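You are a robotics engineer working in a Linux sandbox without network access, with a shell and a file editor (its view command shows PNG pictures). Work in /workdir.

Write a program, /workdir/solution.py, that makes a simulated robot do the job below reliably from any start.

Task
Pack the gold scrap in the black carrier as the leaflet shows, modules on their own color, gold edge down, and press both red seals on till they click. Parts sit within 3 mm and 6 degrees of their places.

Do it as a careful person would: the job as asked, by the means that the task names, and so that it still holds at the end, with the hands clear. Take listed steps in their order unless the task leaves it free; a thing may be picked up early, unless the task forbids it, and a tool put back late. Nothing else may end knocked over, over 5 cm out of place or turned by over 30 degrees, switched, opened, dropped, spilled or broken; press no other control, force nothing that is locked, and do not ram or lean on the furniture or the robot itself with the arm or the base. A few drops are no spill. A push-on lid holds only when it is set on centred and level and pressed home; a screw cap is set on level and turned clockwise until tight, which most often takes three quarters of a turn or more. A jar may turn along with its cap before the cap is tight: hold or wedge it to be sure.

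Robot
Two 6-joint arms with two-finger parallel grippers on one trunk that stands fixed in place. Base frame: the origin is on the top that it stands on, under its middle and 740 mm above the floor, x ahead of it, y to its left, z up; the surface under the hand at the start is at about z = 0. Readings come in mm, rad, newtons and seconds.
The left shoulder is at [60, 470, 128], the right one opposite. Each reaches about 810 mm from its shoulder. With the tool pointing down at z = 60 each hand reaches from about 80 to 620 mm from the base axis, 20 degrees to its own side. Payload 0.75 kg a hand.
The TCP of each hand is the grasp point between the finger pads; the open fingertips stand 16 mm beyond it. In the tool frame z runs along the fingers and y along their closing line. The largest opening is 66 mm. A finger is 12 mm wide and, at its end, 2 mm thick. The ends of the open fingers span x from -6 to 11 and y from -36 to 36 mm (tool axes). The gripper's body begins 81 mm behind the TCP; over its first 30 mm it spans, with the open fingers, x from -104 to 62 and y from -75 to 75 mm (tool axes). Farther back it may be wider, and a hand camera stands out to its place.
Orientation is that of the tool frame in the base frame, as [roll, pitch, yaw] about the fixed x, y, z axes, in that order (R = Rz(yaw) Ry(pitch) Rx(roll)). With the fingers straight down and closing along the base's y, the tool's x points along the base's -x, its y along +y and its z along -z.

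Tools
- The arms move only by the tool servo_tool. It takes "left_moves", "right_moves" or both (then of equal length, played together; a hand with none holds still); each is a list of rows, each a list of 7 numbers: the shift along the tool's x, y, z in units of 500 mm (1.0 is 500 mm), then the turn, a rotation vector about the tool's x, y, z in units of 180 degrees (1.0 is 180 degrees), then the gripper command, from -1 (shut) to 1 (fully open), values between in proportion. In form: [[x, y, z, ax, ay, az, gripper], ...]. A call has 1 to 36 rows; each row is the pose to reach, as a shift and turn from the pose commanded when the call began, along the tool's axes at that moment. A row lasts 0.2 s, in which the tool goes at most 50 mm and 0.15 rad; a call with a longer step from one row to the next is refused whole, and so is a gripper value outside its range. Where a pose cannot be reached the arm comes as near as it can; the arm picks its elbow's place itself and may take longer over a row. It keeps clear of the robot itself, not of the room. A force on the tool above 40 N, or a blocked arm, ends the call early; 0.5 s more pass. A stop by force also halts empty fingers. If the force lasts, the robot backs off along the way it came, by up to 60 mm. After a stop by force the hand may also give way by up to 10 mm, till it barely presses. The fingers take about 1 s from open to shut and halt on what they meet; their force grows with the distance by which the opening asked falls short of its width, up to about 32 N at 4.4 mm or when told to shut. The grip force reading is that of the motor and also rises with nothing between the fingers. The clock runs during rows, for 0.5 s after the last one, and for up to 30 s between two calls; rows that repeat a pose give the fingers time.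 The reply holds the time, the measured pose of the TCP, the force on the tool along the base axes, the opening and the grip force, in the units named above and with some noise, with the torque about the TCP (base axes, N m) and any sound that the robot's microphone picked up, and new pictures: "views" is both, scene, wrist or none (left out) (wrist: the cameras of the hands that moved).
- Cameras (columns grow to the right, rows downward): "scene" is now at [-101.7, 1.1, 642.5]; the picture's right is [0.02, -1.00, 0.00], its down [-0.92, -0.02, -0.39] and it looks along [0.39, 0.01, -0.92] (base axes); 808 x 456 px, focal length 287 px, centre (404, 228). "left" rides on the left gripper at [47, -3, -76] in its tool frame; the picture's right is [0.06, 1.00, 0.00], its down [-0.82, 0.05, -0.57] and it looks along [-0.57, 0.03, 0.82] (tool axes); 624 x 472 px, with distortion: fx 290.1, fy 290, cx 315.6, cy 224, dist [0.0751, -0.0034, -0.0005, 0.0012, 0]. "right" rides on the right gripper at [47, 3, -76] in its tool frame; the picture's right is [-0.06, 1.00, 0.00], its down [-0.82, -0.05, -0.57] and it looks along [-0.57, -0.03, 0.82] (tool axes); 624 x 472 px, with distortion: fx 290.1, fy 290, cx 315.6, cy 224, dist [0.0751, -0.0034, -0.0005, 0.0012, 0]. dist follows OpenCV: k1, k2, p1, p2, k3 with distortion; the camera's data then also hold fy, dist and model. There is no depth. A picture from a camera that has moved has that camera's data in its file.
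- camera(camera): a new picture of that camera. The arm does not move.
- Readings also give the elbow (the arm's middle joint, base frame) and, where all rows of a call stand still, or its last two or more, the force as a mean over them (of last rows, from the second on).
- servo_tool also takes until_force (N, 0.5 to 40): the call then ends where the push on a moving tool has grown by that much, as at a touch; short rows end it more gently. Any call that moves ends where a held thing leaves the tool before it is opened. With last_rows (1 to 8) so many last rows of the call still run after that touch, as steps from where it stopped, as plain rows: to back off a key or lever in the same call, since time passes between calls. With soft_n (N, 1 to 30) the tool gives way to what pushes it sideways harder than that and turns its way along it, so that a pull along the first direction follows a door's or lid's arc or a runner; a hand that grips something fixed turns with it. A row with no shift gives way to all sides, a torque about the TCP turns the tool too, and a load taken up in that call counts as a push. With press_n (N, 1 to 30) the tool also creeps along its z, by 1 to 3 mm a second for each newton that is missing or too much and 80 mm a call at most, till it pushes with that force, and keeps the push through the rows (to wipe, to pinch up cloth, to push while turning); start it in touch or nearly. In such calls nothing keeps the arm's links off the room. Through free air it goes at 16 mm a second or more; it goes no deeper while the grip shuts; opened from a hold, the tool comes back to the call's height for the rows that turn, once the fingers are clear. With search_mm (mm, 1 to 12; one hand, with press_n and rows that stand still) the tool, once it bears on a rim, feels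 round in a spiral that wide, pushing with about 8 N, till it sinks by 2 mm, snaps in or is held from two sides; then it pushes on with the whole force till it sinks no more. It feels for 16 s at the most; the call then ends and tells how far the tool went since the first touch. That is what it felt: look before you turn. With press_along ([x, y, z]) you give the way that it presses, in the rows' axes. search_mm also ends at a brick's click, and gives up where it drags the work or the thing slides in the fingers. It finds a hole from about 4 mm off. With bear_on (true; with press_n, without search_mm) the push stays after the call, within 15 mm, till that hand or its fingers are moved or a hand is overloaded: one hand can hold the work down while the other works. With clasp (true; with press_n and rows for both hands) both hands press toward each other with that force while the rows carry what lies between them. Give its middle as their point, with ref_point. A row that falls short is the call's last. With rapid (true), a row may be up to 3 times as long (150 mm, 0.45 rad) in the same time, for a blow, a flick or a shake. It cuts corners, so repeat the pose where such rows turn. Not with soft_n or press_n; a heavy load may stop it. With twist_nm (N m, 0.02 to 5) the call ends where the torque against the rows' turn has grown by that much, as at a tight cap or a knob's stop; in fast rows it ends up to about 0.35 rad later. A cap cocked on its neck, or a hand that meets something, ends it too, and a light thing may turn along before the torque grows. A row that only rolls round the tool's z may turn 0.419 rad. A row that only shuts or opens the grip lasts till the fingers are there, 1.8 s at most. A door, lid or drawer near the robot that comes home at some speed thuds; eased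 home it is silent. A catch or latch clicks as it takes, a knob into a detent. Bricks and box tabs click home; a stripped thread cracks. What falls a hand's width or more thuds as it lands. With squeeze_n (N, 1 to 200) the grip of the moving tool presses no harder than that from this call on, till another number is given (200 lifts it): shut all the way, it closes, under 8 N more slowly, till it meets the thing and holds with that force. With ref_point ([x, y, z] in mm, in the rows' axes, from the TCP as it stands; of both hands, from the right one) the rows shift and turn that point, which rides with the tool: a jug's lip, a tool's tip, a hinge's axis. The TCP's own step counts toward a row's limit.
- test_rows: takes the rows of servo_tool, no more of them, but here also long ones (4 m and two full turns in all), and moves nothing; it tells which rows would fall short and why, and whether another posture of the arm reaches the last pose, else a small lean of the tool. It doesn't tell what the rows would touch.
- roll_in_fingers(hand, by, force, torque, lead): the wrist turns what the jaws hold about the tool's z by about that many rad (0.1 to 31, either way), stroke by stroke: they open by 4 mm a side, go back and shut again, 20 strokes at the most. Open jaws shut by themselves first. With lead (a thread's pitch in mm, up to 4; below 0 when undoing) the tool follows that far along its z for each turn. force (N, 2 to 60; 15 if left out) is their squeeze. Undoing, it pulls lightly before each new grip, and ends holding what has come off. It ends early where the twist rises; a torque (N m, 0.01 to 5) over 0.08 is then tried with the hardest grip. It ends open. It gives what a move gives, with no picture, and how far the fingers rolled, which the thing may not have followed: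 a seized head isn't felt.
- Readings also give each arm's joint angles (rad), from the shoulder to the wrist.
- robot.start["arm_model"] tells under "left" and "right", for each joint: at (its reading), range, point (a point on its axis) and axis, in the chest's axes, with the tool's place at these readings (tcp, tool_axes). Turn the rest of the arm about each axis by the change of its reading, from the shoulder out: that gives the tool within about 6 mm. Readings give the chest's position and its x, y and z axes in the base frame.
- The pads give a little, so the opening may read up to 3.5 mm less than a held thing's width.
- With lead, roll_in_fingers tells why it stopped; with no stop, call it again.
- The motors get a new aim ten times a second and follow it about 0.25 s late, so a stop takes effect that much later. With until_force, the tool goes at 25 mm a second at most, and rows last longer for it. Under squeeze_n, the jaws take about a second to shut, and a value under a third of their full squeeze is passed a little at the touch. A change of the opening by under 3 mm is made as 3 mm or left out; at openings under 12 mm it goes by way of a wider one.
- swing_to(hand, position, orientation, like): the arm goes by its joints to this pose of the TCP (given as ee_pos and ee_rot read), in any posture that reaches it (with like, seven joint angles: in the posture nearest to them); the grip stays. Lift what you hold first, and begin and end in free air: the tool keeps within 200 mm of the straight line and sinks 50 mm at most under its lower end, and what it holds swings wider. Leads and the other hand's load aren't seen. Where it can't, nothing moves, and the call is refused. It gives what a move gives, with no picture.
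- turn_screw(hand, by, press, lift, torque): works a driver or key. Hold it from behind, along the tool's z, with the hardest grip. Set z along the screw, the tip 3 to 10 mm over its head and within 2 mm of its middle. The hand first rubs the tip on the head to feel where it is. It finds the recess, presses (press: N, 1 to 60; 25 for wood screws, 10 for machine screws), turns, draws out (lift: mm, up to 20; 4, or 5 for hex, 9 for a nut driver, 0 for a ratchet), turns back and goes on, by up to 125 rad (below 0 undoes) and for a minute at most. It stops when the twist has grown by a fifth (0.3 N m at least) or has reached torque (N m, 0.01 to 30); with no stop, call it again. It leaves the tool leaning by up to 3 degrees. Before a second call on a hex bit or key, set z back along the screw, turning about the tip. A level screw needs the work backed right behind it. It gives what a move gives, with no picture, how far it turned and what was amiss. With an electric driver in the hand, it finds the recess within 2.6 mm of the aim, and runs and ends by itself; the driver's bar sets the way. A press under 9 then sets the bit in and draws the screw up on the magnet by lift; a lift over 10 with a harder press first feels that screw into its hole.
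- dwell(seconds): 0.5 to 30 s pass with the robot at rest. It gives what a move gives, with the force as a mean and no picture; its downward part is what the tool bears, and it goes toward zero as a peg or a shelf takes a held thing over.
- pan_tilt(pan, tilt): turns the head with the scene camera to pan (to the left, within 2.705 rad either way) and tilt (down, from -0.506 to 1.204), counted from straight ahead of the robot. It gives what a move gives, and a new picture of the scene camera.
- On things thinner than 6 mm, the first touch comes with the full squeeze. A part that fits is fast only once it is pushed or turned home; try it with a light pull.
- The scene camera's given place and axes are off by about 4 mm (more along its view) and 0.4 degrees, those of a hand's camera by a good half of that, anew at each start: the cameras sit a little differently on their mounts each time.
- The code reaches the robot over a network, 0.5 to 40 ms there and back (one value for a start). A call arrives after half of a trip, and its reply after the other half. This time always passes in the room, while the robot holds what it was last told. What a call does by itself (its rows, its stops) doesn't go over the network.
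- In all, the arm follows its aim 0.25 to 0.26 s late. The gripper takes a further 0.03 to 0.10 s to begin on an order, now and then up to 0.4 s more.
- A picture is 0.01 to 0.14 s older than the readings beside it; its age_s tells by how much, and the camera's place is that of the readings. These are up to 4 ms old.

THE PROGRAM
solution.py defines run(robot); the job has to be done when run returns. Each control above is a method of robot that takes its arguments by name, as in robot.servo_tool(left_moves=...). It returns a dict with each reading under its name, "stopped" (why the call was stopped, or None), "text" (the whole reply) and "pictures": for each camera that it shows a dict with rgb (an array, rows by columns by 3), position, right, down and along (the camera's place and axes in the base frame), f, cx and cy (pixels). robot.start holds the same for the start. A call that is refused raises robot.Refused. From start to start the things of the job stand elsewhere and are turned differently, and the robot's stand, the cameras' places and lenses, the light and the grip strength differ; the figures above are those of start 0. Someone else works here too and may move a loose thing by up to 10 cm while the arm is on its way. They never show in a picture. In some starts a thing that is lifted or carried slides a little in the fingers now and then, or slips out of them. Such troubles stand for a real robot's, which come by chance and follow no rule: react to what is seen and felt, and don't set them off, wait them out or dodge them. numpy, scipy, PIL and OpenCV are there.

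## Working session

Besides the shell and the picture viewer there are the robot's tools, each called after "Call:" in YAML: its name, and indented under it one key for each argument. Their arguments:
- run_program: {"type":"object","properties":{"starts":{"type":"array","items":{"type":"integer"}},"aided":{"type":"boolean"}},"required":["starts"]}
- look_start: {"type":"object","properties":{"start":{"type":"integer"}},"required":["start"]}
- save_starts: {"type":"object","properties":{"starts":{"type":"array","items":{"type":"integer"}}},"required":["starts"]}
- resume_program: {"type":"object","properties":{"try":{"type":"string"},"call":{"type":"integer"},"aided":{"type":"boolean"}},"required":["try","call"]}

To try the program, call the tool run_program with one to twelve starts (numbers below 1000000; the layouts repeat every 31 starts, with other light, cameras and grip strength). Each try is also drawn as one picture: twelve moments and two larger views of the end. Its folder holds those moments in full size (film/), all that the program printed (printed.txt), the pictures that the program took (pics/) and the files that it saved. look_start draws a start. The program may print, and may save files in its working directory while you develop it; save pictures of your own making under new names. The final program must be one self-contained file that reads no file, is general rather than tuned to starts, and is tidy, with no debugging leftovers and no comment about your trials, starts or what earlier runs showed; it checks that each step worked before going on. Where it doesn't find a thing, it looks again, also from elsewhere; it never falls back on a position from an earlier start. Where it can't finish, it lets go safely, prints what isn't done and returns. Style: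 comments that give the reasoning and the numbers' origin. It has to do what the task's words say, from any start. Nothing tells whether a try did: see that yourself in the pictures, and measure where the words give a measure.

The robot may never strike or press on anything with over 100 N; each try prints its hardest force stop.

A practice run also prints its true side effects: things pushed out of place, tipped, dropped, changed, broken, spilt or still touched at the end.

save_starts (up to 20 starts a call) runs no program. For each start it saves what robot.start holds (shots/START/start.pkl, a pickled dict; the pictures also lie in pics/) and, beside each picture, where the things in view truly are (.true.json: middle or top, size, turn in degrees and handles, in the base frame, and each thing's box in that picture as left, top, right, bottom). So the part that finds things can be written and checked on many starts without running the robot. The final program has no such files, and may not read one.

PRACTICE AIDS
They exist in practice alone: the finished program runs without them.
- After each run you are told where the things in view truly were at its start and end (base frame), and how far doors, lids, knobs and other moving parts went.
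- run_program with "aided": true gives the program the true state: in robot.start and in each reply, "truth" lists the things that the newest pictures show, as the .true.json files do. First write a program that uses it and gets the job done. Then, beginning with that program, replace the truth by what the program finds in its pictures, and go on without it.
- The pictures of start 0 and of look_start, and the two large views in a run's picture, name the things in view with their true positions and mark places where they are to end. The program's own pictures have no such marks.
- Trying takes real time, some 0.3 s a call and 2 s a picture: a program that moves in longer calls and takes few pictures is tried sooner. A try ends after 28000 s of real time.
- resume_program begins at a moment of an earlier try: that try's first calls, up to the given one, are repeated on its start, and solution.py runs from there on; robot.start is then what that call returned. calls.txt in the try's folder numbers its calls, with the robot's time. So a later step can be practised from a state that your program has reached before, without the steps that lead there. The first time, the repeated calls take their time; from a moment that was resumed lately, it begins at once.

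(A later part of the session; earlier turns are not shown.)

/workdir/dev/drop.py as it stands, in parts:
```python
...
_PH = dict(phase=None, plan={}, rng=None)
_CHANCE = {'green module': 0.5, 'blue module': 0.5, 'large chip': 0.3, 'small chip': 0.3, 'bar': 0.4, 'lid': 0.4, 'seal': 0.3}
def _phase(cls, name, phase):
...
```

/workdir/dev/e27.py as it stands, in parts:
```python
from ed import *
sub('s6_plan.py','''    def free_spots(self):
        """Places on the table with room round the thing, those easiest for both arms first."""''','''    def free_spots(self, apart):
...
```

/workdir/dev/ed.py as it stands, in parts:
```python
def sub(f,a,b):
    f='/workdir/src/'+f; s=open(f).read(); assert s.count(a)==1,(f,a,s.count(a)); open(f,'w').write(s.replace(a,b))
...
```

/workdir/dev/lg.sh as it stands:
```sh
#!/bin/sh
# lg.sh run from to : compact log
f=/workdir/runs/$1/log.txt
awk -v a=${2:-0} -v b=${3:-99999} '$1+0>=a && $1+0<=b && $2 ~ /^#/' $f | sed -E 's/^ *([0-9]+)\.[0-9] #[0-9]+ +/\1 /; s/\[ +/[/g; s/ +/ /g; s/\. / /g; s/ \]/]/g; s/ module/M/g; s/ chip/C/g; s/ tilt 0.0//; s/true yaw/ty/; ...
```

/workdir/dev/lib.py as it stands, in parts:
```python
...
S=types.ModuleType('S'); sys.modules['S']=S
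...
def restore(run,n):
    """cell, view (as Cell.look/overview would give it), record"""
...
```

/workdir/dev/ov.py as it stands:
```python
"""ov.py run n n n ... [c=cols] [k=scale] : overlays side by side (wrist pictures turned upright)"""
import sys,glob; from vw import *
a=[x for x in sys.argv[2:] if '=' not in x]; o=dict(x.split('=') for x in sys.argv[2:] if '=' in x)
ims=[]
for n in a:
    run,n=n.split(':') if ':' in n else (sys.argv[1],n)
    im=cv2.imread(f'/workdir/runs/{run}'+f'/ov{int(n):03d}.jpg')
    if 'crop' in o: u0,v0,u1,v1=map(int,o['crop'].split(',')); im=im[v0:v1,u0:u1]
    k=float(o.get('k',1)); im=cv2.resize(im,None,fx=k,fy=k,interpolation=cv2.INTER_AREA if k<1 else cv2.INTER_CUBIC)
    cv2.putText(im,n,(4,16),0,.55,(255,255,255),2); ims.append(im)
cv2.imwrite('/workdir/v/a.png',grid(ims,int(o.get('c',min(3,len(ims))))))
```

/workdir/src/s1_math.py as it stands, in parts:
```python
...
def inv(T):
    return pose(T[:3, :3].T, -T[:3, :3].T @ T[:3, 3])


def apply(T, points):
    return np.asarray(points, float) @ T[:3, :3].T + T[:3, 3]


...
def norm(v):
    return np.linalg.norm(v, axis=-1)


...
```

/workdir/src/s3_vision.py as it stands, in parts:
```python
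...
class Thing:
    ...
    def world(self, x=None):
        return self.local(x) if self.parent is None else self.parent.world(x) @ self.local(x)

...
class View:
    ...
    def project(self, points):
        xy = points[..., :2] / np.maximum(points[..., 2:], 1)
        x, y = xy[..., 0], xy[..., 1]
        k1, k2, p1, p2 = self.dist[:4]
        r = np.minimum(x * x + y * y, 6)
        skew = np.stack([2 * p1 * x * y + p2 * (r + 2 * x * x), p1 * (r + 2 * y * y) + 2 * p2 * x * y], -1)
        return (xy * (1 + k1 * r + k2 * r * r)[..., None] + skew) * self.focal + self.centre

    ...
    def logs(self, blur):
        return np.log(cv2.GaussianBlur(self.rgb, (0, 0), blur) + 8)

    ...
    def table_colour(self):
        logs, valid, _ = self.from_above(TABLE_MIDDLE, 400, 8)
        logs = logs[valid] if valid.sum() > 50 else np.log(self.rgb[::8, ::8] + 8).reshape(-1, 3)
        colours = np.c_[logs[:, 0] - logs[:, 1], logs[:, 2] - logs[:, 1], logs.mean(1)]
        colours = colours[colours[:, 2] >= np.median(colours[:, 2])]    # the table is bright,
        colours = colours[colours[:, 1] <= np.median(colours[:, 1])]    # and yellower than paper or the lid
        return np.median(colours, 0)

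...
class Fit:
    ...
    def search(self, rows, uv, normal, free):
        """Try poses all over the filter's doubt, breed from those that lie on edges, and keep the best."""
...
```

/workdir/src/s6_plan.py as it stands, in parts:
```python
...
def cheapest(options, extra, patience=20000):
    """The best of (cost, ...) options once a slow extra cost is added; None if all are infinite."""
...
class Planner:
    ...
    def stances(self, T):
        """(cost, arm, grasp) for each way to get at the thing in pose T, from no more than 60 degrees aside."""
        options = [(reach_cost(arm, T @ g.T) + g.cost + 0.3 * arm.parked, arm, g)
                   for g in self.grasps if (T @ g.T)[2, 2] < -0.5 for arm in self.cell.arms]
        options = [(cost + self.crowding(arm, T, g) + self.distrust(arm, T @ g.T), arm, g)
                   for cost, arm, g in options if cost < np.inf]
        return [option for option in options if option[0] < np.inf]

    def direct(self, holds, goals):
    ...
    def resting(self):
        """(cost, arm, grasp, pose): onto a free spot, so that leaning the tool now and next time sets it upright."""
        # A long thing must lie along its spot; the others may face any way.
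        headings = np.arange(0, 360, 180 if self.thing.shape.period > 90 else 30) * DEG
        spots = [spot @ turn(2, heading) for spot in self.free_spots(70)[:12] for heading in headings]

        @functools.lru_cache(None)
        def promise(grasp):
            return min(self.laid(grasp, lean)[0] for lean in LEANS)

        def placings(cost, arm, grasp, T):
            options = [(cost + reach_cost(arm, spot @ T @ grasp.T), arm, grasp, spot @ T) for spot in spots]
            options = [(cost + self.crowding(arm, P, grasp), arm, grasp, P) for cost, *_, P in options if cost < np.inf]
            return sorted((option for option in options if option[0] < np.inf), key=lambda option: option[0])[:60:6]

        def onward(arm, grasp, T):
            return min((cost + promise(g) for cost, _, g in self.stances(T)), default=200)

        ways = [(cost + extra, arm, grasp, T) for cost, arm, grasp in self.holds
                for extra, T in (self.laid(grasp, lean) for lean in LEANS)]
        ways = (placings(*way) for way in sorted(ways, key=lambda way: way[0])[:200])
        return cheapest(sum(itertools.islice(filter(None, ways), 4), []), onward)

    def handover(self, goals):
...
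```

```bash
cd /workdir/dev; cat > e28.py <<'EOF'
from ed import *
sub('s6_plan.py','''            return sorted((option for option in options if option[0] < np.inf), key=lambda option: option[0])[:60:6]
''','''            return [option for option in options if option[0] < np.inf]
''')
sub('s6_plan.py','''        return cheapest(sum(itertools.islice(filter(None, ways), 4), []), onward)
''','''        options = sum(itertools.islice(filter(None, ways), 4), [])
        sample = np.random.default_rng(0).permutation(len(options))[:60]       # looking ahead is slow
        return cheapest([options[i] for i in sample], onward)
''')
EOF
python3 e28.py; OMP_NUM_THREADS=1 python3 h2.py c22.pkl 5 plan=1;  OMP_NUM_THREADS=1 python3 h2.py c19.pkl 23 38 60 66  plan=1; cd ..; sed -i "s/'green module': 0.5, 'blue module': 0.5, 'large chip': 0.3, 'small chip': 0.3, 'bar': 0.4, 'lid': 0.4, 'seal': 0.3/'green module': 0.4, 'blue module': 0.4, 'large chip': 0.4, 'small chip': 0.4, 'bar': 0.5, 'lid': 0.6, 'seal': 0.6/" dev/drop.py; ./build.sh dev/drop.py
```

```text
ok  5 seal v2 [ 2. -1. -0.] t180/180 | *3.1/0.66 *3.1/0.66 *3.0/0.66 1.7/0.47 6s holds 162 min 0 rest 74 tilt 80 7s
ok  23 small c v3 [-1.  0.  1.] t180/180 | *1.7/0.52 *1.2/0.48 *1.6/0.48 *2.0/0.53 11s holds 62 min 2 rest 46 tilt 90 4s
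ok  38 large c v3 [ 1. -1. -0.] t175/175 | *1.5/0.63 *1.5/0.63 *1.5/0.63 *1.4/0.63 14s holds 42 min 2 rest 47 tilt 80 6s
ok  60 seal v2 [-0. -1.  1.] t180/180 | *2.8/0.63 *2.8/0.65 *3.1/0.67 2.0/0.53 6s holds 44 min 1 rest 44 tilt 90 5s
ok  66 seal v3 [-2. -1. -1.] t90/90 | *2.6/0.70 *2.7/0.71 1.6/0.53 1.2/0.53 8s holds 8 min 3 rest 40 tilt 80 5s
2322 solution.py
```

Call:
run_program:
  starts: [51,52,49,56,35,41]
  aided: true

```text
start 51: the program ran to its end; ended at 1590 s after 818 calls; force stops 0; side effects: none; picture: runs/023_start51/film.png
truly, at the start (base frame, mm): shipping carrier middle [299.0, 91.0, 26.0], turned -88.0 degrees; memory module middle [285.0, -181.0, 23.0], turned -90.0 degrees; memory module middle [285.0, -259.0, 23.0], turned -90.0 degrees; memory module middle [285.0, -207.0, 23.0], turned -90.0 degrees; memory module middle [285.0, -285.0, 23.0], turned -90.0 degrees; memory module middle [285.0, -155.0, 23.0], turned -90.0 degrees; memory module middle [285.0, -233.0, 23.0], turned -90.0 degrees; large ceramic chip middle [430.0, -120.0, 20.0], turned -90.0 degrees; large ceramic chip middle [425.0, -256.0, 20.0], turned -91.0 degrees; small ceramic chip middle [426.0, -180.0, 19.0], turned -86.0 degrees; small ceramic chip middle [424.0, -333.0, 20.0], turned -83.0 degrees; keeper bar middle [453.0, 194.0, 8.0], turned -75.0 degrees; carrier lid middle [345.0, 484.0, 37.0], turned -14.0 degrees; press seal middle [472.0, -46.0, 9.0], turned -34.0 degrees; press seal middle [174.0, -105.0, 9.0], turned -14.0 degrees; packing leaflet middle [616.0, 65.0, 133.0], turned -91.0 degrees
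truly, at the end (base frame, mm): shipping carrier middle [305.0, 89.0, 26.0], turned -89.0 degrees; memory module middle [304.0, 189.0, 23.0], turned -89.0 degrees; memory module middle [304.0, 149.0, 23.0], turned 90.0 degrees; memory module middle [304.0, 169.0, 23.0], turned 90.0 degrees; memory module middle [305.0, 89.0, 23.0], turned -90.0 degrees; memory module middle [304.0, 130.0, 23.0], turned -89.0 degrees; memory module middle [305.0, 109.0, 23.0], turned -89.0 degrees; large ceramic chip middle [267.0, 40.0, 18.0], turned -179.0 degrees; large ceramic chip middle [343.0, 42.0, 18.0], turned -179.0 degrees; small ceramic chip middle [269.0, -10.0, 18.0], turned -89.0 degrees; small ceramic chip middle [344.0, -9.0, 18.0], turned 90.0 degrees; keeper bar middle [305.0, 139.0, 46.0], turned 91.0 degrees; carrier lid middle [305.0, 89.0, 45.0], turned -89.0 degrees; press seal middle [304.0, 241.0, 22.0], turned -89.0 degrees; press seal middle [307.0, -63.0, 22.0], turned -86.0 degrees
the right arm was stopped: dropped on purpose: left the tool
the green module has slipped out
the right arm was stopped: dropped on purpose: left the tool
the green module has slipped out
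the right arm was stopped: dropped on purpose: left the tool
the blue module has slipped out
the right arm was stopped: dropped on purpose: left the tool
the blue module has slipped out
the right arm was stopped: dropped on purpose: left the tool
the large chip has slipped out
the right arm was stopped: dropped on purpose: left the tool
the large chip has slipped out
the right arm was stopped: dropped on purpose: left the tool
the small chip has slipped out
the left arm was stopped: dropped on purpose: left the tool
the seal has slipped out
the right arm was stopped: dropped on purpose: left the tool
the seal has slipped out
Packed and sealed.

start 52: the program ran to its end; ended at 1310 s after 694 calls; force stops 0; side effects: none; picture: runs/023_start52/film.png
truly, at the start (base frame, mm): shipping carrier middle [173.0, 23.0, 26.0], turned -79.0 degrees; memory module middle [285.0, -231.0, 23.0], turned -90.0 degrees; memory module middle [285.0, -309.0, 23.0], turned -90.0 degrees; memory module middle [285.0, -257.0, 23.0], turned -90.0 degrees; memory module middle [285.0, -335.0, 23.0], turned -90.0 degrees; memory module middle [285.0, -205.0, 23.0], turned -90.0 degrees; memory module middle [285.0, -283.0, 23.0], turned -90.0 degrees; large ceramic chip middle [430.0, -170.0, 20.0], turned -90.0 degrees; large ceramic chip middle [433.0, -319.0, 20.0], turned -95.0 degrees; small ceramic chip middle [430.0, -260.0, 19.0], turned -84.0 degrees; small ceramic chip middle [445.0, -384.0, 19.0], turned -91.0 degrees; keeper bar middle [372.0, 158.0, 8.0], turned -47.0 degrees; carrier lid middle [333.0, 337.0, 37.0], turned 177.0 degrees; press seal middle [452.0, 22.0, 9.0], turned 140.0 degrees; press seal middle [490.0, -104.0, 9.0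], turned -155.0 degrees; packing leaflet middle [619.0, 20.0, 133.0], turned -90.0 degrees
truly, at the end (base frame, mm): shipping carrier middle [173.0, 23.0, 26.0], turned -79.0 degrees; memory module middle [154.0, 121.0, 23.0], turned 101.0 degrees; memory module middle [161.0, 82.0, 23.0], turned 101.0 degrees; memory module middle [157.0, 101.0, 23.0], turned -79.0 degrees; memory module middle [173.0, 23.0, 23.0], turned -79.0 degrees; memory module middle [165.0, 61.0, 23.0], turned -79.0 degrees; memory module middle [169.0, 42.0, 23.0], turned 101.0 degrees; large ceramic chip middle [146.0, -32.0, 18.0], turned -169.0 degrees; large ceramic chip middle [221.0, -17.0, 18.0], turned -169.0 degrees; small ceramic chip middle [156.0, -82.0, 18.0], turned 101.0 degrees; small ceramic chip middle [230.0, -67.0, 18.0], turned -169.0 degrees; keeper bar middle [163.0, 72.0, 46.0], turned 101.0 degrees; carrier lid middle [173.0, 22.0, 45.0], turned 101.0 degrees; press seal middle [144.0, 172.0, 22.0], turned 125.0 degrees; press seal middle [203.0, -126.0, 22.0], turned -8.0 degrees
the right arm was stopped: stopped in row 18 (right hand): the held thing left the tool; the commanded pose is now the measured one
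the green module has slipped out
the left arm was stopped: dropped on purpose: left the tool
the green module has slipped out
the left arm was stopped: dropped on purpose: left the tool
the bar has slipped out
the left arm was stopped: dropped on purpose: left the tool
the lid has slipped out
the right arm was stopped: dropped on purpose: left the tool
the seal has slipped out
Packed and sealed.

start 49: the program ran to its end; ended at 1519 s after 752 calls; force stops 0; side effects: none; picture: runs/023_start49/film.png
truly, at the start (base frame, mm): shipping carrier middle [278.0, -67.0, 26.0], turned -91.0 degrees; memory module middle [285.0, -331.0, 23.0], turned -90.0 degrees; memory module middle [285.0, -409.0, 23.0], turned -90.0 degrees; memory module middle [285.0, -357.0, 23.0], turned -90.0 degrees; memory module middle [285.0, -435.0, 23.0], turned -90.0 degrees; memory module middle [285.0, -305.0, 23.0], turned -90.0 degrees; memory module middle [285.0, -383.0, 23.0], turned -90.0 degrees; large ceramic chip middle [430.0, -270.0, 20.0], turned -90.0 degrees; large ceramic chip middle [430.0, -415.0, 20.0], turned -90.0 degrees; small ceramic chip middle [415.0, -347.0, 19.0], turned -90.0 degrees; small ceramic chip middle [431.0, -474.0, 20.0], turned -91.0 degrees; keeper bar middle [449.0, 1.0, 8.0], turned -76.0 degrees; carrier lid middle [285.0, 243.0, 37.0], turned -4.0 degrees; press seal middle [398.0, -144.0, 9.0], turned -24.0 degrees; press seal middle [515.0, -393.0, 9.0], turned 152.0 degrees; packing leaflet middle [622.0, -105.0, 133.0], turned -90.0 degrees
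truly, at the end (base frame, mm): shipping carrier middle [278.0, -67.0, 26.0], turned -91.0 degrees; memory module middle [285.0, -331.0, 23.0], turned -90.0 degrees; memory module middle [285.0, -409.0, 23.0], turned -90.0 degrees; memory module middle [285.0, -357.0, 23.0], turned -90.0 degrees; memory module middle [285.0, -435.0, 23.0], turned -90.0 degrees; memory module middle [285.0, -305.0, 23.0], turned -90.0 degrees; memory module middle [285.0, -383.0, 23.0], turned -90.0 degrees; large ceramic chip middle [430.0, -270.0, 20.0], turned -90.0 degrees; large ceramic chip middle [430.0, -415.0, 20.0], turned -90.0 degrees; small ceramic chip middle [415.0, -347.0, 19.0], turned -90.0 degrees; small ceramic chip middle [431.0, -474.0, 20.0], turned -91.0 degrees; keeper bar middle [449.0, 1.0, 8.0], turned -76.0 degrees; carrier lid middle [285.0, 243.0, 37.0], turned -4.0 degrees; press seal middle [398.0, -144.0, 9.0], turned -24.0 degrees; press seal middle [515.0, -393.0, 9.0], turned 152.0 degrees
the small chip is nowhere to be seen
the small chip is nowhere to be seen
the small chip is nowhere to be seen
the small chip is nowhere to be seen
the small chip is nowhere to be seen
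the small chip is nowhere to be seen
the small chip is nowhere to be seen
the small chip is nowhere to be seen
the small chip is nowhere to be seen
the small chip is nowhere to be seen
the small chip is nowhere to be seen
the small chip is nowhere to be seen
Not done: green module, green module, green module, blue module, blue module, blue module, large chip, large chip, small chip, small chip, bar, lid, seal, seal

start 56: the program ran to its end; ended at 1623 s after 847 calls; force stops 0; side effects: none; picture: runs/023_start56/film.png
truly, at the start (base frame, mm): shipping carrier middle [282.0, -104.0, 26.0], turned 171.0 degrees; memory module middle [285.0, -331.0, 23.0], turned -90.0 degrees; memory module middle [285.0, -409.0, 23.0], turned -90.0 degrees; memory module middle [285.0, -357.0, 23.0], turned -90.0 degrees; memory module middle [285.0, -435.0, 23.0], turned -90.0 degrees; memory module middle [285.0, -305.0, 23.0], turned -90.0 degrees; memory module middle [285.0, -383.0, 23.0], turned -90.0 degrees; large ceramic chip middle [428.0, -278.0, 20.0], turned -83.0 degrees; large ceramic chip middle [431.0, -420.0, 20.0], turned -93.0 degrees; small ceramic chip middle [435.0, -363.0, 17.0], turned -86.0 degrees; small ceramic chip middle [420.0, -481.0, 20.0], turned -95.0 degrees; keeper bar middle [225.0, 72.0, 8.0], turned -5.0 degrees; carrier lid middle [226.0, 269.0, 37.0], turned -179.0 degrees; press seal middle [450.0, 92.0, 9.0], turned -78.0 degrees; press seal middle [504.0, -270.0, 9.0], turned -147.0 degrees; hank of wire middle [671.0, -469.0, 6.0], turned -43.0 degrees
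truly, at the end (base frame, mm): shipping carrier middle [283.0, -101.0, 26.0], turned 172.0 degrees; memory module middle [383.0, -115.0, 23.0], turned 172.0 degrees; memory module middle [343.0, -109.0, 23.0], turned -8.0 degrees; memory module middle [362.0, -113.0, 23.0], turned 172.0 degrees; memory module middle [283.0, -101.0, 23.0], turned -8.0 degrees; memory module middle [322.0, -108.0, 23.0], turned -8.0 degrees; memory module middle [303.0, -105.0, 23.0], turned 172.0 degrees; large ceramic chip middle [241.0, -58.0, 18.0], turned 82.0 degrees; large ceramic chip middle [230.0, -133.0, 18.0], turned 82.0 degrees; small ceramic chip middle [190.0, -50.0, 18.0], turned 172.0 degrees; small ceramic chip middle [180.0, -126.0, 18.0], turned 172.0 degrees; keeper bar middle [333.0, -109.0, 46.0], turned -8.0 degrees; carrier lid middle [282.0, -101.0, 45.0], turned -8.0 degrees; press seal middle [133.0, -80.0, 22.0], turned 156.0 degrees
the right arm was stopped: dropped on purpose: left the tool
the green module has slipped out
the fingers missed the green module
the right arm was stopped: dropped on purpose: left the tool
the blue module has slipped out
the right arm was stopped: dropped on purpose: left the tool
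the large chip has slipped out
the right arm was stopped: dropped on purpose: left the tool
the small chip has slipped out
the right arm was stopped: dropped on purpose: left the tool
the small chip has slipped out
the left arm was stopped: dropped on purpose: left the tool
the lid has slipped out
the right arm was stopped: dropped on purpose: left the tool
the seal has slipped out
the left arm was stopped: dropped on purpose: left the tool
the seal has slipped out
the seal is not where it was
Packed and sealed.

start 35: the program ran to its end; ended at 1204 s after 642 calls; force stops 1, the hardest at 42 N; side effects: none; picture: runs/023_start35/film.png
truly, at the start (base frame, mm): shipping carrier middle [204.0, 29.0, 26.0], turned -89.0 degrees; memory module middle [185.0, -231.0, 23.0], turned -90.0 degrees; memory module middle [185.0, -309.0, 23.0], turned -90.0 degrees; memory module middle [185.0, -257.0, 23.0], turned -90.0 degrees; memory module middle [185.0, -335.0, 23.0], turned -90.0 degrees; memory module middle [185.0, -205.0, 23.0], turned -90.0 degrees; memory module middle [185.0, -283.0, 23.0], turned -90.0 degrees; large ceramic chip middle [330.0, -170.0, 20.0], turned -90.0 degrees; large ceramic chip middle [330.0, -315.0, 20.0], turned -90.0 degrees; small ceramic chip middle [335.0, -245.0, 20.0], turned -107.0 degrees; small ceramic chip middle [331.0, -378.0, 20.0], turned -78.0 degrees; keeper bar middle [357.0, 54.0, 8.0], turned -75.0 degrees; carrier lid middle [381.0, 409.0, 37.0], turned 90.0 degrees; press seal middle [53.0, -140.0, 9.0], turned 151.0 degrees; press seal middle [275.0, -316.0, 9.0], turned 166.0 degrees; packing leaflet middle [502.0, -41.0, 133.0], turned -88.0 degrees
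truly, at the end (base frame, mm): shipping carrier middle [205.0, 28.0, 26.0], turned -89.0 degrees; memory module middle [204.0, 128.0, 23.0], turned 91.0 degrees; memory module middle [203.0, 88.0, 23.0], turned 91.0 degrees; memory module middle [203.0, 108.0, 23.0], turned -89.0 degrees; memory module middle [204.0, 28.0, 23.0], turned 91.0 degrees; memory module middle [203.0, 69.0, 23.0], turned 91.0 degrees; memory module middle [204.0, 48.0, 23.0], turned 91.0 degrees; large ceramic chip middle [167.0, -20.0, 18.0], turned 1.0 degrees; large ceramic chip middle [244.0, -19.0, 18.0], turned -179.0 degrees; small ceramic chip middle [169.0, -71.0, 18.0], turned -89.0 degrees; small ceramic chip middle [243.0, -71.0, 18.0], turned 91.0 degrees; keeper bar middle [203.0, 78.0, 46.0], turned -89.0 degrees; carrier lid middle [204.0, 29.0, 45.0], turned 91.0 degrees; press seal middle [203.0, 180.0, 22.0], turned -143.0 degrees; press seal middle [207.0, -124.0, 22.0], turned 75.0 degrees; dead circuit board middle [550.0, -540.0, 8.0], turned -85.0 degrees
the right arm was stopped: dropped on purpose: left the tool
the green module has slipped out
the green module does not go down into its place
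the right arm was stopped: dropped on purpose: left the tool
the large chip has slipped out
the right arm was stopped: stopped in row 11 (right hand): the force on the tool passed its limit at 42 N (the readings are from after the stop); the commanded pose is now the measured one
the small chip is not where it was
the left arm was stopped: dropped on purpose: left the tool
the bar has slipped out
Packed and sealed.

start 41: the program ran to its end; ended at 1413 s after 722 calls; force stops 0; side effects: none; picture: runs/023_start41/film.png
truly, at the start (base frame, mm): shipping carrier middle [290.0, 16.0, 26.0], turned -92.0 degrees; memory module middle [285.0, -231.0, 23.0], turned -90.0 degrees; memory module middle [285.0, -309.0, 23.0], turned -90.0 degrees; memory module middle [285.0, -257.0, 23.0], turned -90.0 degrees; memory module middle [285.0, -335.0, 23.0], turned -90.0 degrees; memory module middle [285.0, -205.0, 23.0], turned -90.0 degrees; memory module middle [285.0, -283.0, 23.0], turned -90.0 degrees; large ceramic chip middle [429.0, -173.0, 20.0], turned -96.0 degrees; large ceramic chip middle [429.0, -320.0, 20.0], turned -83.0 degrees; small ceramic chip middle [430.0, -245.0, 20.0], turned -90.0 degrees; small ceramic chip middle [430.0, -380.0, 20.0], turned -90.0 degrees; keeper bar middle [456.0, 108.0, 8.0], turned -88.0 degrees; carrier lid middle [348.0, 428.0, 37.0], turned 23.0 degrees; press seal middle [479.0, -18.0, 9.0], turned -62.0 degrees; press seal middle [584.0, -292.0, 9.0], turned -10.0 degrees; packing leaflet middle [610.0, -23.0, 133.0], turned -91.0 degrees
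truly, at the end (base frame, mm): shipping carrier middle [289.0, 19.0, 26.0], turned -93.0 degrees; memory module middle [293.0, 119.0, 23.0], turned 87.0 degrees; memory module middle [292.0, 79.0, 23.0], turned -93.0 degrees; memory module middle [292.0, 99.0, 23.0], turned 88.0 degrees; memory module middle [288.0, 20.0, 23.0], turned 87.0 degrees; memory module middle [291.0, 59.0, 23.0], turned -93.0 degrees; memory module middle [289.0, 39.0, 23.0], turned 87.0 degrees; large ceramic chip middle [248.0, -28.0, 18.0], turned 177.0 degrees; large ceramic chip middle [325.0, -31.0, 18.0], turned 177.0 degrees; small ceramic chip middle [247.0, -78.0, 18.0], turned 177.0 degrees; small ceramic chip middle [323.0, -81.0, 18.0], turned -93.0 degrees; keeper bar middle [292.0, 69.0, 46.0], turned 87.0 degrees; carrier lid middle [289.0, 18.0, 45.0], turned 88.0 degrees; press seal middle [296.0, 171.0, 22.0], turned -130.0 degrees; press seal middle [282.0, -133.0, 22.0], turned 49.0 degrees
the right arm was stopped: stopped in row 6 (right hand): the held thing left the tool; the commanded pose is now the measured one
the green module has slipped out
the right arm was stopped: dropped on purpose: left the tool
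the green module has slipped out
the right arm was stopped: dropped on purpose: left the tool
the blue module has slipped out
the left arm was stopped: dropped on purpose: left the tool
the bar has slipped out
the left arm was stopped: stopped in row 5 (left hand): the held thing left the tool; the commanded pose is now the measured one
the lid has slipped out
the right arm was stopped: dropped on purpose: left the tool
the seal has slipped out
Packed and sealed.
```

```bash
cd /workdir && dev/lg.sh 023_start49 38 260 | grep -E "hunt|FOUND|NOTYET|TROUBLE|look" | head -24; echo; W=170 dev/lg.sh 023_start56 | awk '/DROP seal/{n++} n==2' | grep -v "carrier\|approach" | head -44
```

```text
38 look 6 right
42 look 7 right
44 look 8 right
50 look 9 scene
50 hunt smallC? [436 -482 18.] False
53 look 10 right
60 look 11 right
66 look 12 right
66 FOUND smallC? v3 3.3/0.68 3.3/0.68 3.2/0.67 3.2/0.67 3.4/0.69 [430.3 -477.9 16.3] yaw 88.9 tilt 0.1 ERR [-0.7 -3.9 0.3] ty -91.0 tilt 0
79 look 13 scene
79 hunt smallC? [408 -308 18.] False
82 look 14 right
82 hunt smallC? [436 -312 18.] False
85 look 15 right
85 hunt smallC? [418 -350 18.] False
88 look 16 right
88 hunt smallC? [406 -376 18.] False
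90 look 17 right
90 hunt smallC? [510 -300 0.] False
94 look 18 right
94 hunt smallC? [310 -300 0.] False
97 look 19 right
97 hunt smallC? [510 -500 0.] False
101 look 20 right

1383 DROP seal0 carry 12 [126.5 -77.8 67.3] yaw -8.3 tilt 0.3 0.0
1383 TROUBLE the left arm was stopped: dropped on purpose: left the tool
1383 regroup
1383 TROUBLE the seal has slipped out
1383 PACK seal0 [152 0 13.2] yaw 0.0
1383 find seal0 [126.46 -77.83 75.75]
1383 hunt seal0 [126.46 -77.83 75.75] True
1389 look 243 left
1389 park left
1404 look 244 right
1409 look 245 right
1409 FOUND seal0 v3 1.0/0.59 1.0/0.54 1.0/0.54 0.8/0.49 1.1/0.61 [-20.5 -129.6 18] yaw 164.3 tilt 180.0 
1409 hunt seal0 [-20.48 -129.64 9.53] True
1417 look 246 right
1425 look 247 right
1429 look 248 right
1429 FOUND seal0 v3 3.2/0.75 3.2/0.75 3.2/0.76 3.2/0.76 3.2/0.75 [-23.5 -129 16.9] yaw -18.7 tilt 180.0 
1429 plan direct 102 None
1429 plan relay 102 None
1429 plan resting 102 69.3
1429 take right seal0 G([0 0 6.] z [0.54 -0.54 0.64] x [-0.45 0.45 0.77]) [0 0 1.]
1448 look 249 right
1448 ok seal0 16/16e2.8s1.5 16/16e2.8s1.1 [-23.7 -128.9 16.9] yaw -19.7 tilt 180.0 
1450 grip r 32 -> 32.0 F 0.0
1457 grip r 0 -> 15.6 F 22.1
1459 look 250 right
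1459 ok seal0 38/48e2.7s1.6 40/48e2.9s0.9 [-21.6 -129.4 74] yaw -19.7 tilt 179.4 nudge [0.11 -0.24 2.06 0.06 -0.48 -0.02] ERR [-1.6 2.7 -1.3] ty 2.0 tilt 179
1459 set_down right [252.8 135.8 10.9] yaw 110.1 tilt 80.0
1472 look 251 right
1472 ok seal0 37/48e2.8s1.1 40/48e3.1s0.4 [257.3 129.5 64.5] yaw 109.8 tilt 80.3 nudge [-0.1 -0.22 2.61 0.07 -0.36 -0.03] ERR [-1.5 0.6 -2.1] ty 97.0 tilt 80
1478 release right
1480 grip r 32 -> 31.7 F 0.0
1483 grip r 66 -> 65.8 F 0.1
1483 look 252 right
1483 FAIL seal0 23/62e0.4s1.0 23/62e0.4s0.7 [252.8 135.8 10.9] yaw 110.1 tilt 80.0 ERR [1.8 -3.1 3.4] ty -60.0 tilt 90
1483 TROUBLE the seal is not where it was
1483 regroup
1485 PACK seal0 [152 0 13.2] yaw 0.0
1485 find seal0 [260 140 12.41]
1485 hunt seal0 [260 140 12.41] True
1485 park right
1499 look 253 left
1506 look 254 left
1512 look 255 left
```

```bash
cd /workdir && W=150 dev/lg.sh 023_start56 1512 1700 | grep -v "carrier\|approach\|look" | head -30; W=150 dev/lg.sh 023_start56 | awk '/DROP seal/{n++} n==1' | grep -E "FOUND|press|misfit|snap|verify|ok seal" | tail -6; cd dev; python3 ov.py 023_start49 14 15 16 17 k=0.6 c=4
```

```text
1512 FOUND seal0 v3 2.5/0.77 2.5/0.75 2.3/0.74 2.5/0.77 2.4/0.70 [248.4 139.7 7.8] yaw -149.4 tilt 90.0 ERR [-2.4 0.8 -1.2] ty -60.0 tilt 90
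1512 plan direct 24 None
1512 plan relay 24 3.3
1512 take left seal0 G([0 0 11.] z [-0.64 0 -0.77] x [-0.77 0 0.64]) [0 0 1.]
1528 ok seal0 28/34e2.1s0.5 28/34e2.1s0.4 [248.3 139.9 7.8] yaw -150.3 tilt 90.0 ERR [-2.4 0.9 -1.2] ty -60.0 tilt 90
1529 grip l 32 -> 31.7 F 0.0
1536 grip l 0 -> 16.8 F 21.4
1538 ok seal0 16/17e3.0s1.1 19/19e3.5s0.5 [248 137.9 65.2] yaw 44.5 tilt 91.9 nudge [-1.18 0.02 0.39 0.01 -1.5 0.01] ERR [-1.8 2 -0] ty -63.0 tilt 90
1538 set_down left [140 40 0.] yaw 22.5
1547 ok seal0 17/17e2.6s0.6 17/17e2.6s0.3 [138.7 41.3 60.7] yaw 22.6 tilt 0.8 nudge [-1.09 0.02 0.59 0.07 -0.98 0.03] ERR [-2.2 2.4 -1] ty -172.0 tilt
1553 release left
1555 grip l 32 -> 31.7 F 0.0
1558 grip l 66 -> 65.8 F 0.1
1558 ok seal0 27/33e2.3s0.3 27/33e2.3s0.3 [140.8 39 0] yaw 22.3 ERR [-2.2 2 -0.7] ty -171.0 tilt 0
1558 plan direct 147 0.5
1558 take right seal0 G([0 0 8.] z [0.17 0 -0.98] x [-0.98 0 -0.17]) [0 0 1.]
1558 park left
1571 ok seal0 39/44e2.8s0.7 38/43e2.8s0.6 [140.9 39.3 -0] yaw 22.9 ERR [-2.2 2.3 -0.7] ty -171.0 tilt 0
1573 grip r 32 -> 31.7 F 0.0
1582 grip r 0 -> 16.6 F 22.2
1584 ok seal0 18/21e2.7s2.0 20/25e2.5s1.4 [142.3 37.4 51.2] yaw 23.0 tilt 1.1 nudge [-1.37 -0.15 2.42 -0.04 0.89 0] ERR [-0.6 3.5 -2.5] ty -172.0 tilt
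1584 insert right [152 0 13.2] yaw 180.0
1590 ok seal0 18/21e2.7s0.3 21/26e2.4s1.0 [133.7 -80.6 71.1] yaw -8.3 tilt 0.2 nudge [-1.31 -0.17 2.43 0 1.25 -0] ERR [-1.3 2.4 -1.6] ty 157.0 tilt 1
1593 ok seal0 19/21e2.8s0.1 22/26e2.7s1.0 [130.4 -79.3 35.8] yaw -8.0 tilt 0.2 nudge [-1.3 -0.17 2.45 0.04 1.29 -0] ERR [-1.6 2.7 -1.9] ty 157.0 tilt 
1602 ok seal0 18/21e2.7s0.3 23/26e2.8s1.0 [131.8 -78.6 27.8] yaw -8.3 tilt 0.2 nudge [-1.3 -0.17 2.48 0.07 1.52 -0.01] ERR [-1.2 2.4 -1.9] ty 157.0 ti
1604 ok seal0 19/21e2.8s0.2 22/25e2.8s0.9 [131.4 -78.6 15.7] yaw -8.3 tilt 0.5 nudge [-1.31 -0.18 2.51 0.07 1.61 -0.01] ERR [-0.6 2.5 -2] ty 157.0 til
1604 misfit [0.3 -0.5 3.2] z [3.2 3.2 3.2 3.2] F [-0.7, 0.5, 1.1] w 16.6 aim-q [-0.4 0.2 -0.2]
1607 !! servo_tool None ['heard: snap']
1607 pressed [0.4 0.41 -4.8] [-2.0, -3.2, 14.0] 16.8
1607 release right
1345 pressed [-0.86 0.42 -1.35] [-3.1, -2.1, 15.4] 16.8
1349 verify seal1 [-152 0 13.2] yaw 180.0 [<<run_path>.View object at 0x7efe7abc7c50>]
1349 ok seal1 36/37e2.5s1.4 [433.2 -121 16] yaw -7.8 tilt 5.4 ERR [-1.5 2.2 2.2] ty 7.0 tilt 0
1349 misfit [0.9 -0.1 2] z [2 2 2 2.] 
1355 ok seal0 36/42e2.8s0.6 36/42e2.8s0.4 [447.4 93.9 -0] yaw 0.3 ERR [-2.6 1.9 -0.7] ty -78.0 tilt 0
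1366 ok seal0 17/21e2.6s0.8 22/25e2.9s1.0 [447.5 95.4 50.8] yaw 1.6 tilt 1.4 nudge [-0.41 0.06 0.56 0.02 1.27 -0] ERR [-1.3 1.3 -0.9] ty -76.0 tilt 0
```

View /workdir/v/a.png

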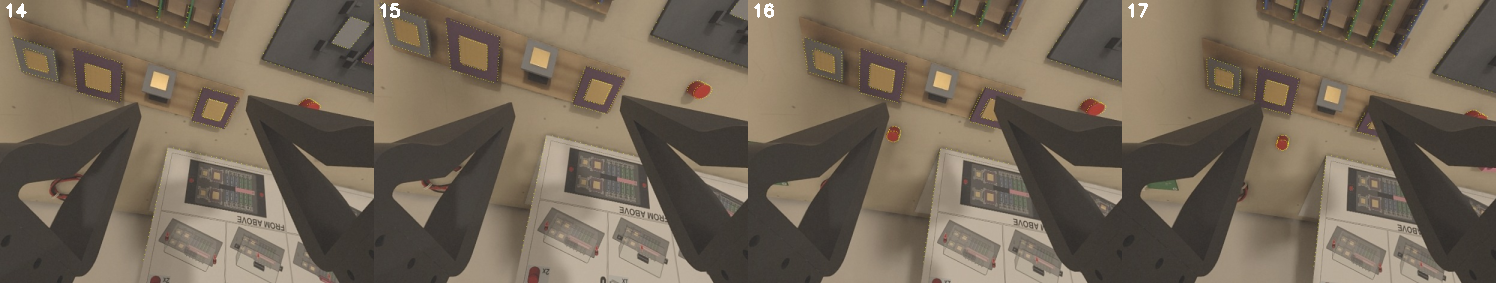

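```bash
cd /workdir/dev; cat > t29.py <<'EOF'
from lib import *
import os,re
G=[];C={'s':[],'l':[]}
for run in sorted(os.listdir('/workdir/runs')):
    if run[:3] not in ('021','022','023'): continue
    for n in range(7,17):
        c,v,d=restore(run,n); tr=d['truth'] or []; tr=tr if isinstance(tr,list) else tr['things']
        if d['side']=='scene': continue
        tc=v.table_colour()
        for o in tr:
            if 'chip' not in o['name']: continue
            for P,L in ((np.array(o['centre'])+[0,0,4],G),(np.array(o['centre'])+[0,0,3]+np.array([np.cos(o['yaw']*S.DEG),np.sin(o['yaw']*S.DEG),0])*(14 if o['name'][0]=='s' else 19),C[o['name'][0]])):
                u=v.project(S.apply(S.inv(v.world()),P))
                if not(10<u[0]<614 and 10<u[1]<460 and v.sample(v.free,u[None])[0]) or S.norm(v.world()[:3,3]-P)>300 or o['tilt']>5 and L is not G: continue
                l=v.sample(v.logs(0.7),u[None])[0]; L.append(np.array([l[0]-l[1],l[2]-l[1],l.mean()])-tc)
G=np.array(G); print(len(G))
for lo,hi in ((-2,-.7),(-.7,-.4),(-.4,-.2),(-.2,0),(0,.2),(.2,.4),(.4,2)):
    g=G[(G[:,2]>lo)&(G[:,2]<=hi)]
    if len(g): print(lo,hi,len(g),np.median(g,0),g.std(0))
for k in C: print(k,np.percentile(C[k],[15,50,85],axis=0).round(2).tolist())
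EOF
OMP_NUM_THREADS=1 python3 t29.py; cd ..; t=$(grep -m1 "passed its limit" runs/023_start35/log.txt | awk '{print int($1)}'); W=190 dev/lg.sh 023_start35 $((t-30)) $((t+45)) | grep -v "carrier" | head -30
```

```text
352
-0.7 -0.4 64 [ 0.14 -0.28 -0.46] [0.05 0.1  0.07]
-0.4 -0.2 134 [ 0.13 -0.28 -0.29] [0.04 0.08 0.06]
-0.2 0 94 [ 0.12 -0.28 -0.13] [0.01 0.02 0.05]
0 0.2 34 [ 0.09 -0.26  0.06] [0.01 0.02 0.05]
0.2 0.4 16 [ 0.04 -0.23  0.31] [0.08 0.06 0.06]
0.4 2 10 [-0.11 -0.09  0.5 ] [0.1  0.22 0.09]
s [[-0.09, 0.09, -0.64], [-0.07, 0.18, -0.33], [-0.02, 0.21, -0.21]]
l [[0.11, 0.33, -0.87], [0.13, 0.38, -0.75], [0.15, 0.4, -0.65]]
742 look 128 right
742 ok largeC0 93/108e3.6s1.1 93/108e3.6s0.8 [359.1 -291 2.7] yaw 133.7 tilt 5.4 ERR [-5.5 -1 -1.3] ty -135.0 tilt 6
744 grip r 60 -> 60.0 F 0.2
746 approach r miss [3.77 1.75 4.11 5.36 -14.2 -3.67] lead [0 -12 -8 0 0 -0.] q2 2.11
749 approach r miss [1.75 -1.54 1.88 -0.14 -4.57 -2.04] lead [-1 -7 1 3 1 -6.] q2 2.12
752 approach r miss [2.31 0.27 4.65 8.77 -11.19 -5.87] lead [2 -4 2 5 0 -6.] q2 2.12
754 approach r miss [2.08 0.6 5.3 4.48 -7.49 3.38] lead [5 2 4 3 0 -6.] q2 2.12
757 approach r miss [0.66 0.1 6.16 5.57 -4 3.98] lead [5 6 7 3 -4 -4.] q2 2.12
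760 approach r miss [0.65 0.34 6.3 5 -0.39 2.44] lead [6 12 9 1 -9 -1.] q2 2.12
763 !! servo_tool stopped in row 11 (right hand): the force on the tool passed its limit at 42 N (the readings are from after the stop); the commanded pose is now the measured one []
763 TROUBLE the right arm was stopped: stopped in row 11 (right hand): the force on the tool passed its limit at 42 N (the readings are from after the stop); the commanded pose is now the me
763 regroup
765 PACK largeC0 [48 38 13.4] yaw 0.0
765 plan direct 84 14.6
765 plan relay 84 16.0
765 take right largeC0 G([0 0 7.] z [0.64 0 -0.77] x [-0.77 0 -0.64]) [0.05 0.05 1]
774 look 129 right
774 ok largeC0 49/53e2.6s3.9 48/53e2.5s1.3 [359.9 -291.7 2.8] yaw 133.7 tilt 5.2 ERR [-8.7 1.3 -0.2] ty -135.0 tilt 5
776 grip r 55 -> 55.2 F 0.0
778 approach r miss [6.27 2.49 8.18 5.39 -30.89 0.43] lead [0 -12 -8 0 0 -0.] q2 1.78
781 approach r miss [0.26 0.12 0.35 0.65 2.26 -1.25] lead [-3 4 8 -1 0 -3.] q2 1.80
783 grip r 0 -> 47.6 F 32.9
785 look 130 right
785 ok largeC0 78/90e2.9s1.2 78/90e2.9s0.8 [360.7 -294.4 60.7] yaw 133.5 tilt 5.6 nudge [-0.01 -0.05 -1.41 0.26 -0.43 0.01] ERR [-7 -0.5 0.7] ty -135.0 tilt 6
785 insert right [48 38 13.4] yaw 180.0
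789 look 131 right
789 ok largeC0 79/90e3.4s0.6 79/90e3.4s0.2 [241.4 -24.8 62.4] yaw 90.3 tilt 0.7 nudge [-0.03 -0.05 -1.51 0.21 -0.54 0.02] ERR [-2.6 0.2 -0.6] ty -179.0 tilt 1
792 approach r miss [0.81 -2.46 -3.91 -12.85 -10.87 0.48] lead [-3 4 10 -1 -1 -4.] q2 2.02
792 look 132 right
792 ok largeC0 73/90e2.3s0.4 73/90e2.3s0.4 [240.8 -22.8 25.7] yaw 90.1 tilt 1.0 nudge [0.02 -0.05 -1.52 0.19 -0.49 -0] ERR [-3.2 0.3 -0.3] ty -179.0 tilt 1
```

```bash
cd /workdir/dev; cat > t30.py <<'EOF'
import glob,re,numpy as np
seqs=[]
for f in sorted(glob.glob('/workdir/runs/02[0-3]*/log.txt')):
    cur=None
    for l in open(f):
        if re.search(r'#\d+ (take|insert|set_down|press_home|regroup|release)',l) or 'approach-try' in l or ' grip ' in l and '0 ->' in l and ' 0 ->' in l: cur=[f[14:25],l.split()[0],[]]; seqs.append(cur)
        m=re.search(r'approach \w miss \[(.*?)\]',l)
        if m and cur: cur[2].append([float(x) for x in m.group(1).split()][2])
seqs=[s for s in seqs if len(s[2])>1]; print(len(seqs),np.bincount([len(s[2]) for s in seqs]))
for s in seqs:
    z=np.array(s[2][1:])
    if ((z[1:]>3.2)&(z[:-1]>3.2)).any(): print(s)
EOF
python3 t30.py
```

```text
866 [  0   0 509 161  76  35  25  18  13  11   6   4   0   4   3   1]
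['020_start22', '338.8', [-10.7, -5.22, -4.26, 0.81, 3.3, 5.88, -1.64, 3.34, -0.98, 0.14, 6.6, -3.35, 0.85]]
['020_start27', '366.2', [-9.51, -4.72, -6.34, -2.96, 5.61, 6.5, 7.58, -4.34, 3.22, -2.4]]
['022_start38', '5363.0', [8.39, 4.71, 3.23, 1.74, -2.75, -7.53]]
['023_start35', '720.8', [4.11, 1.88, 4.65, 5.3, 6.16, 6.3]]
['023_start56', '1165.3', [-9.79, -7.05, -4.71, 0.45, -1.21, 7.92, 3.8, 1.49]]
```

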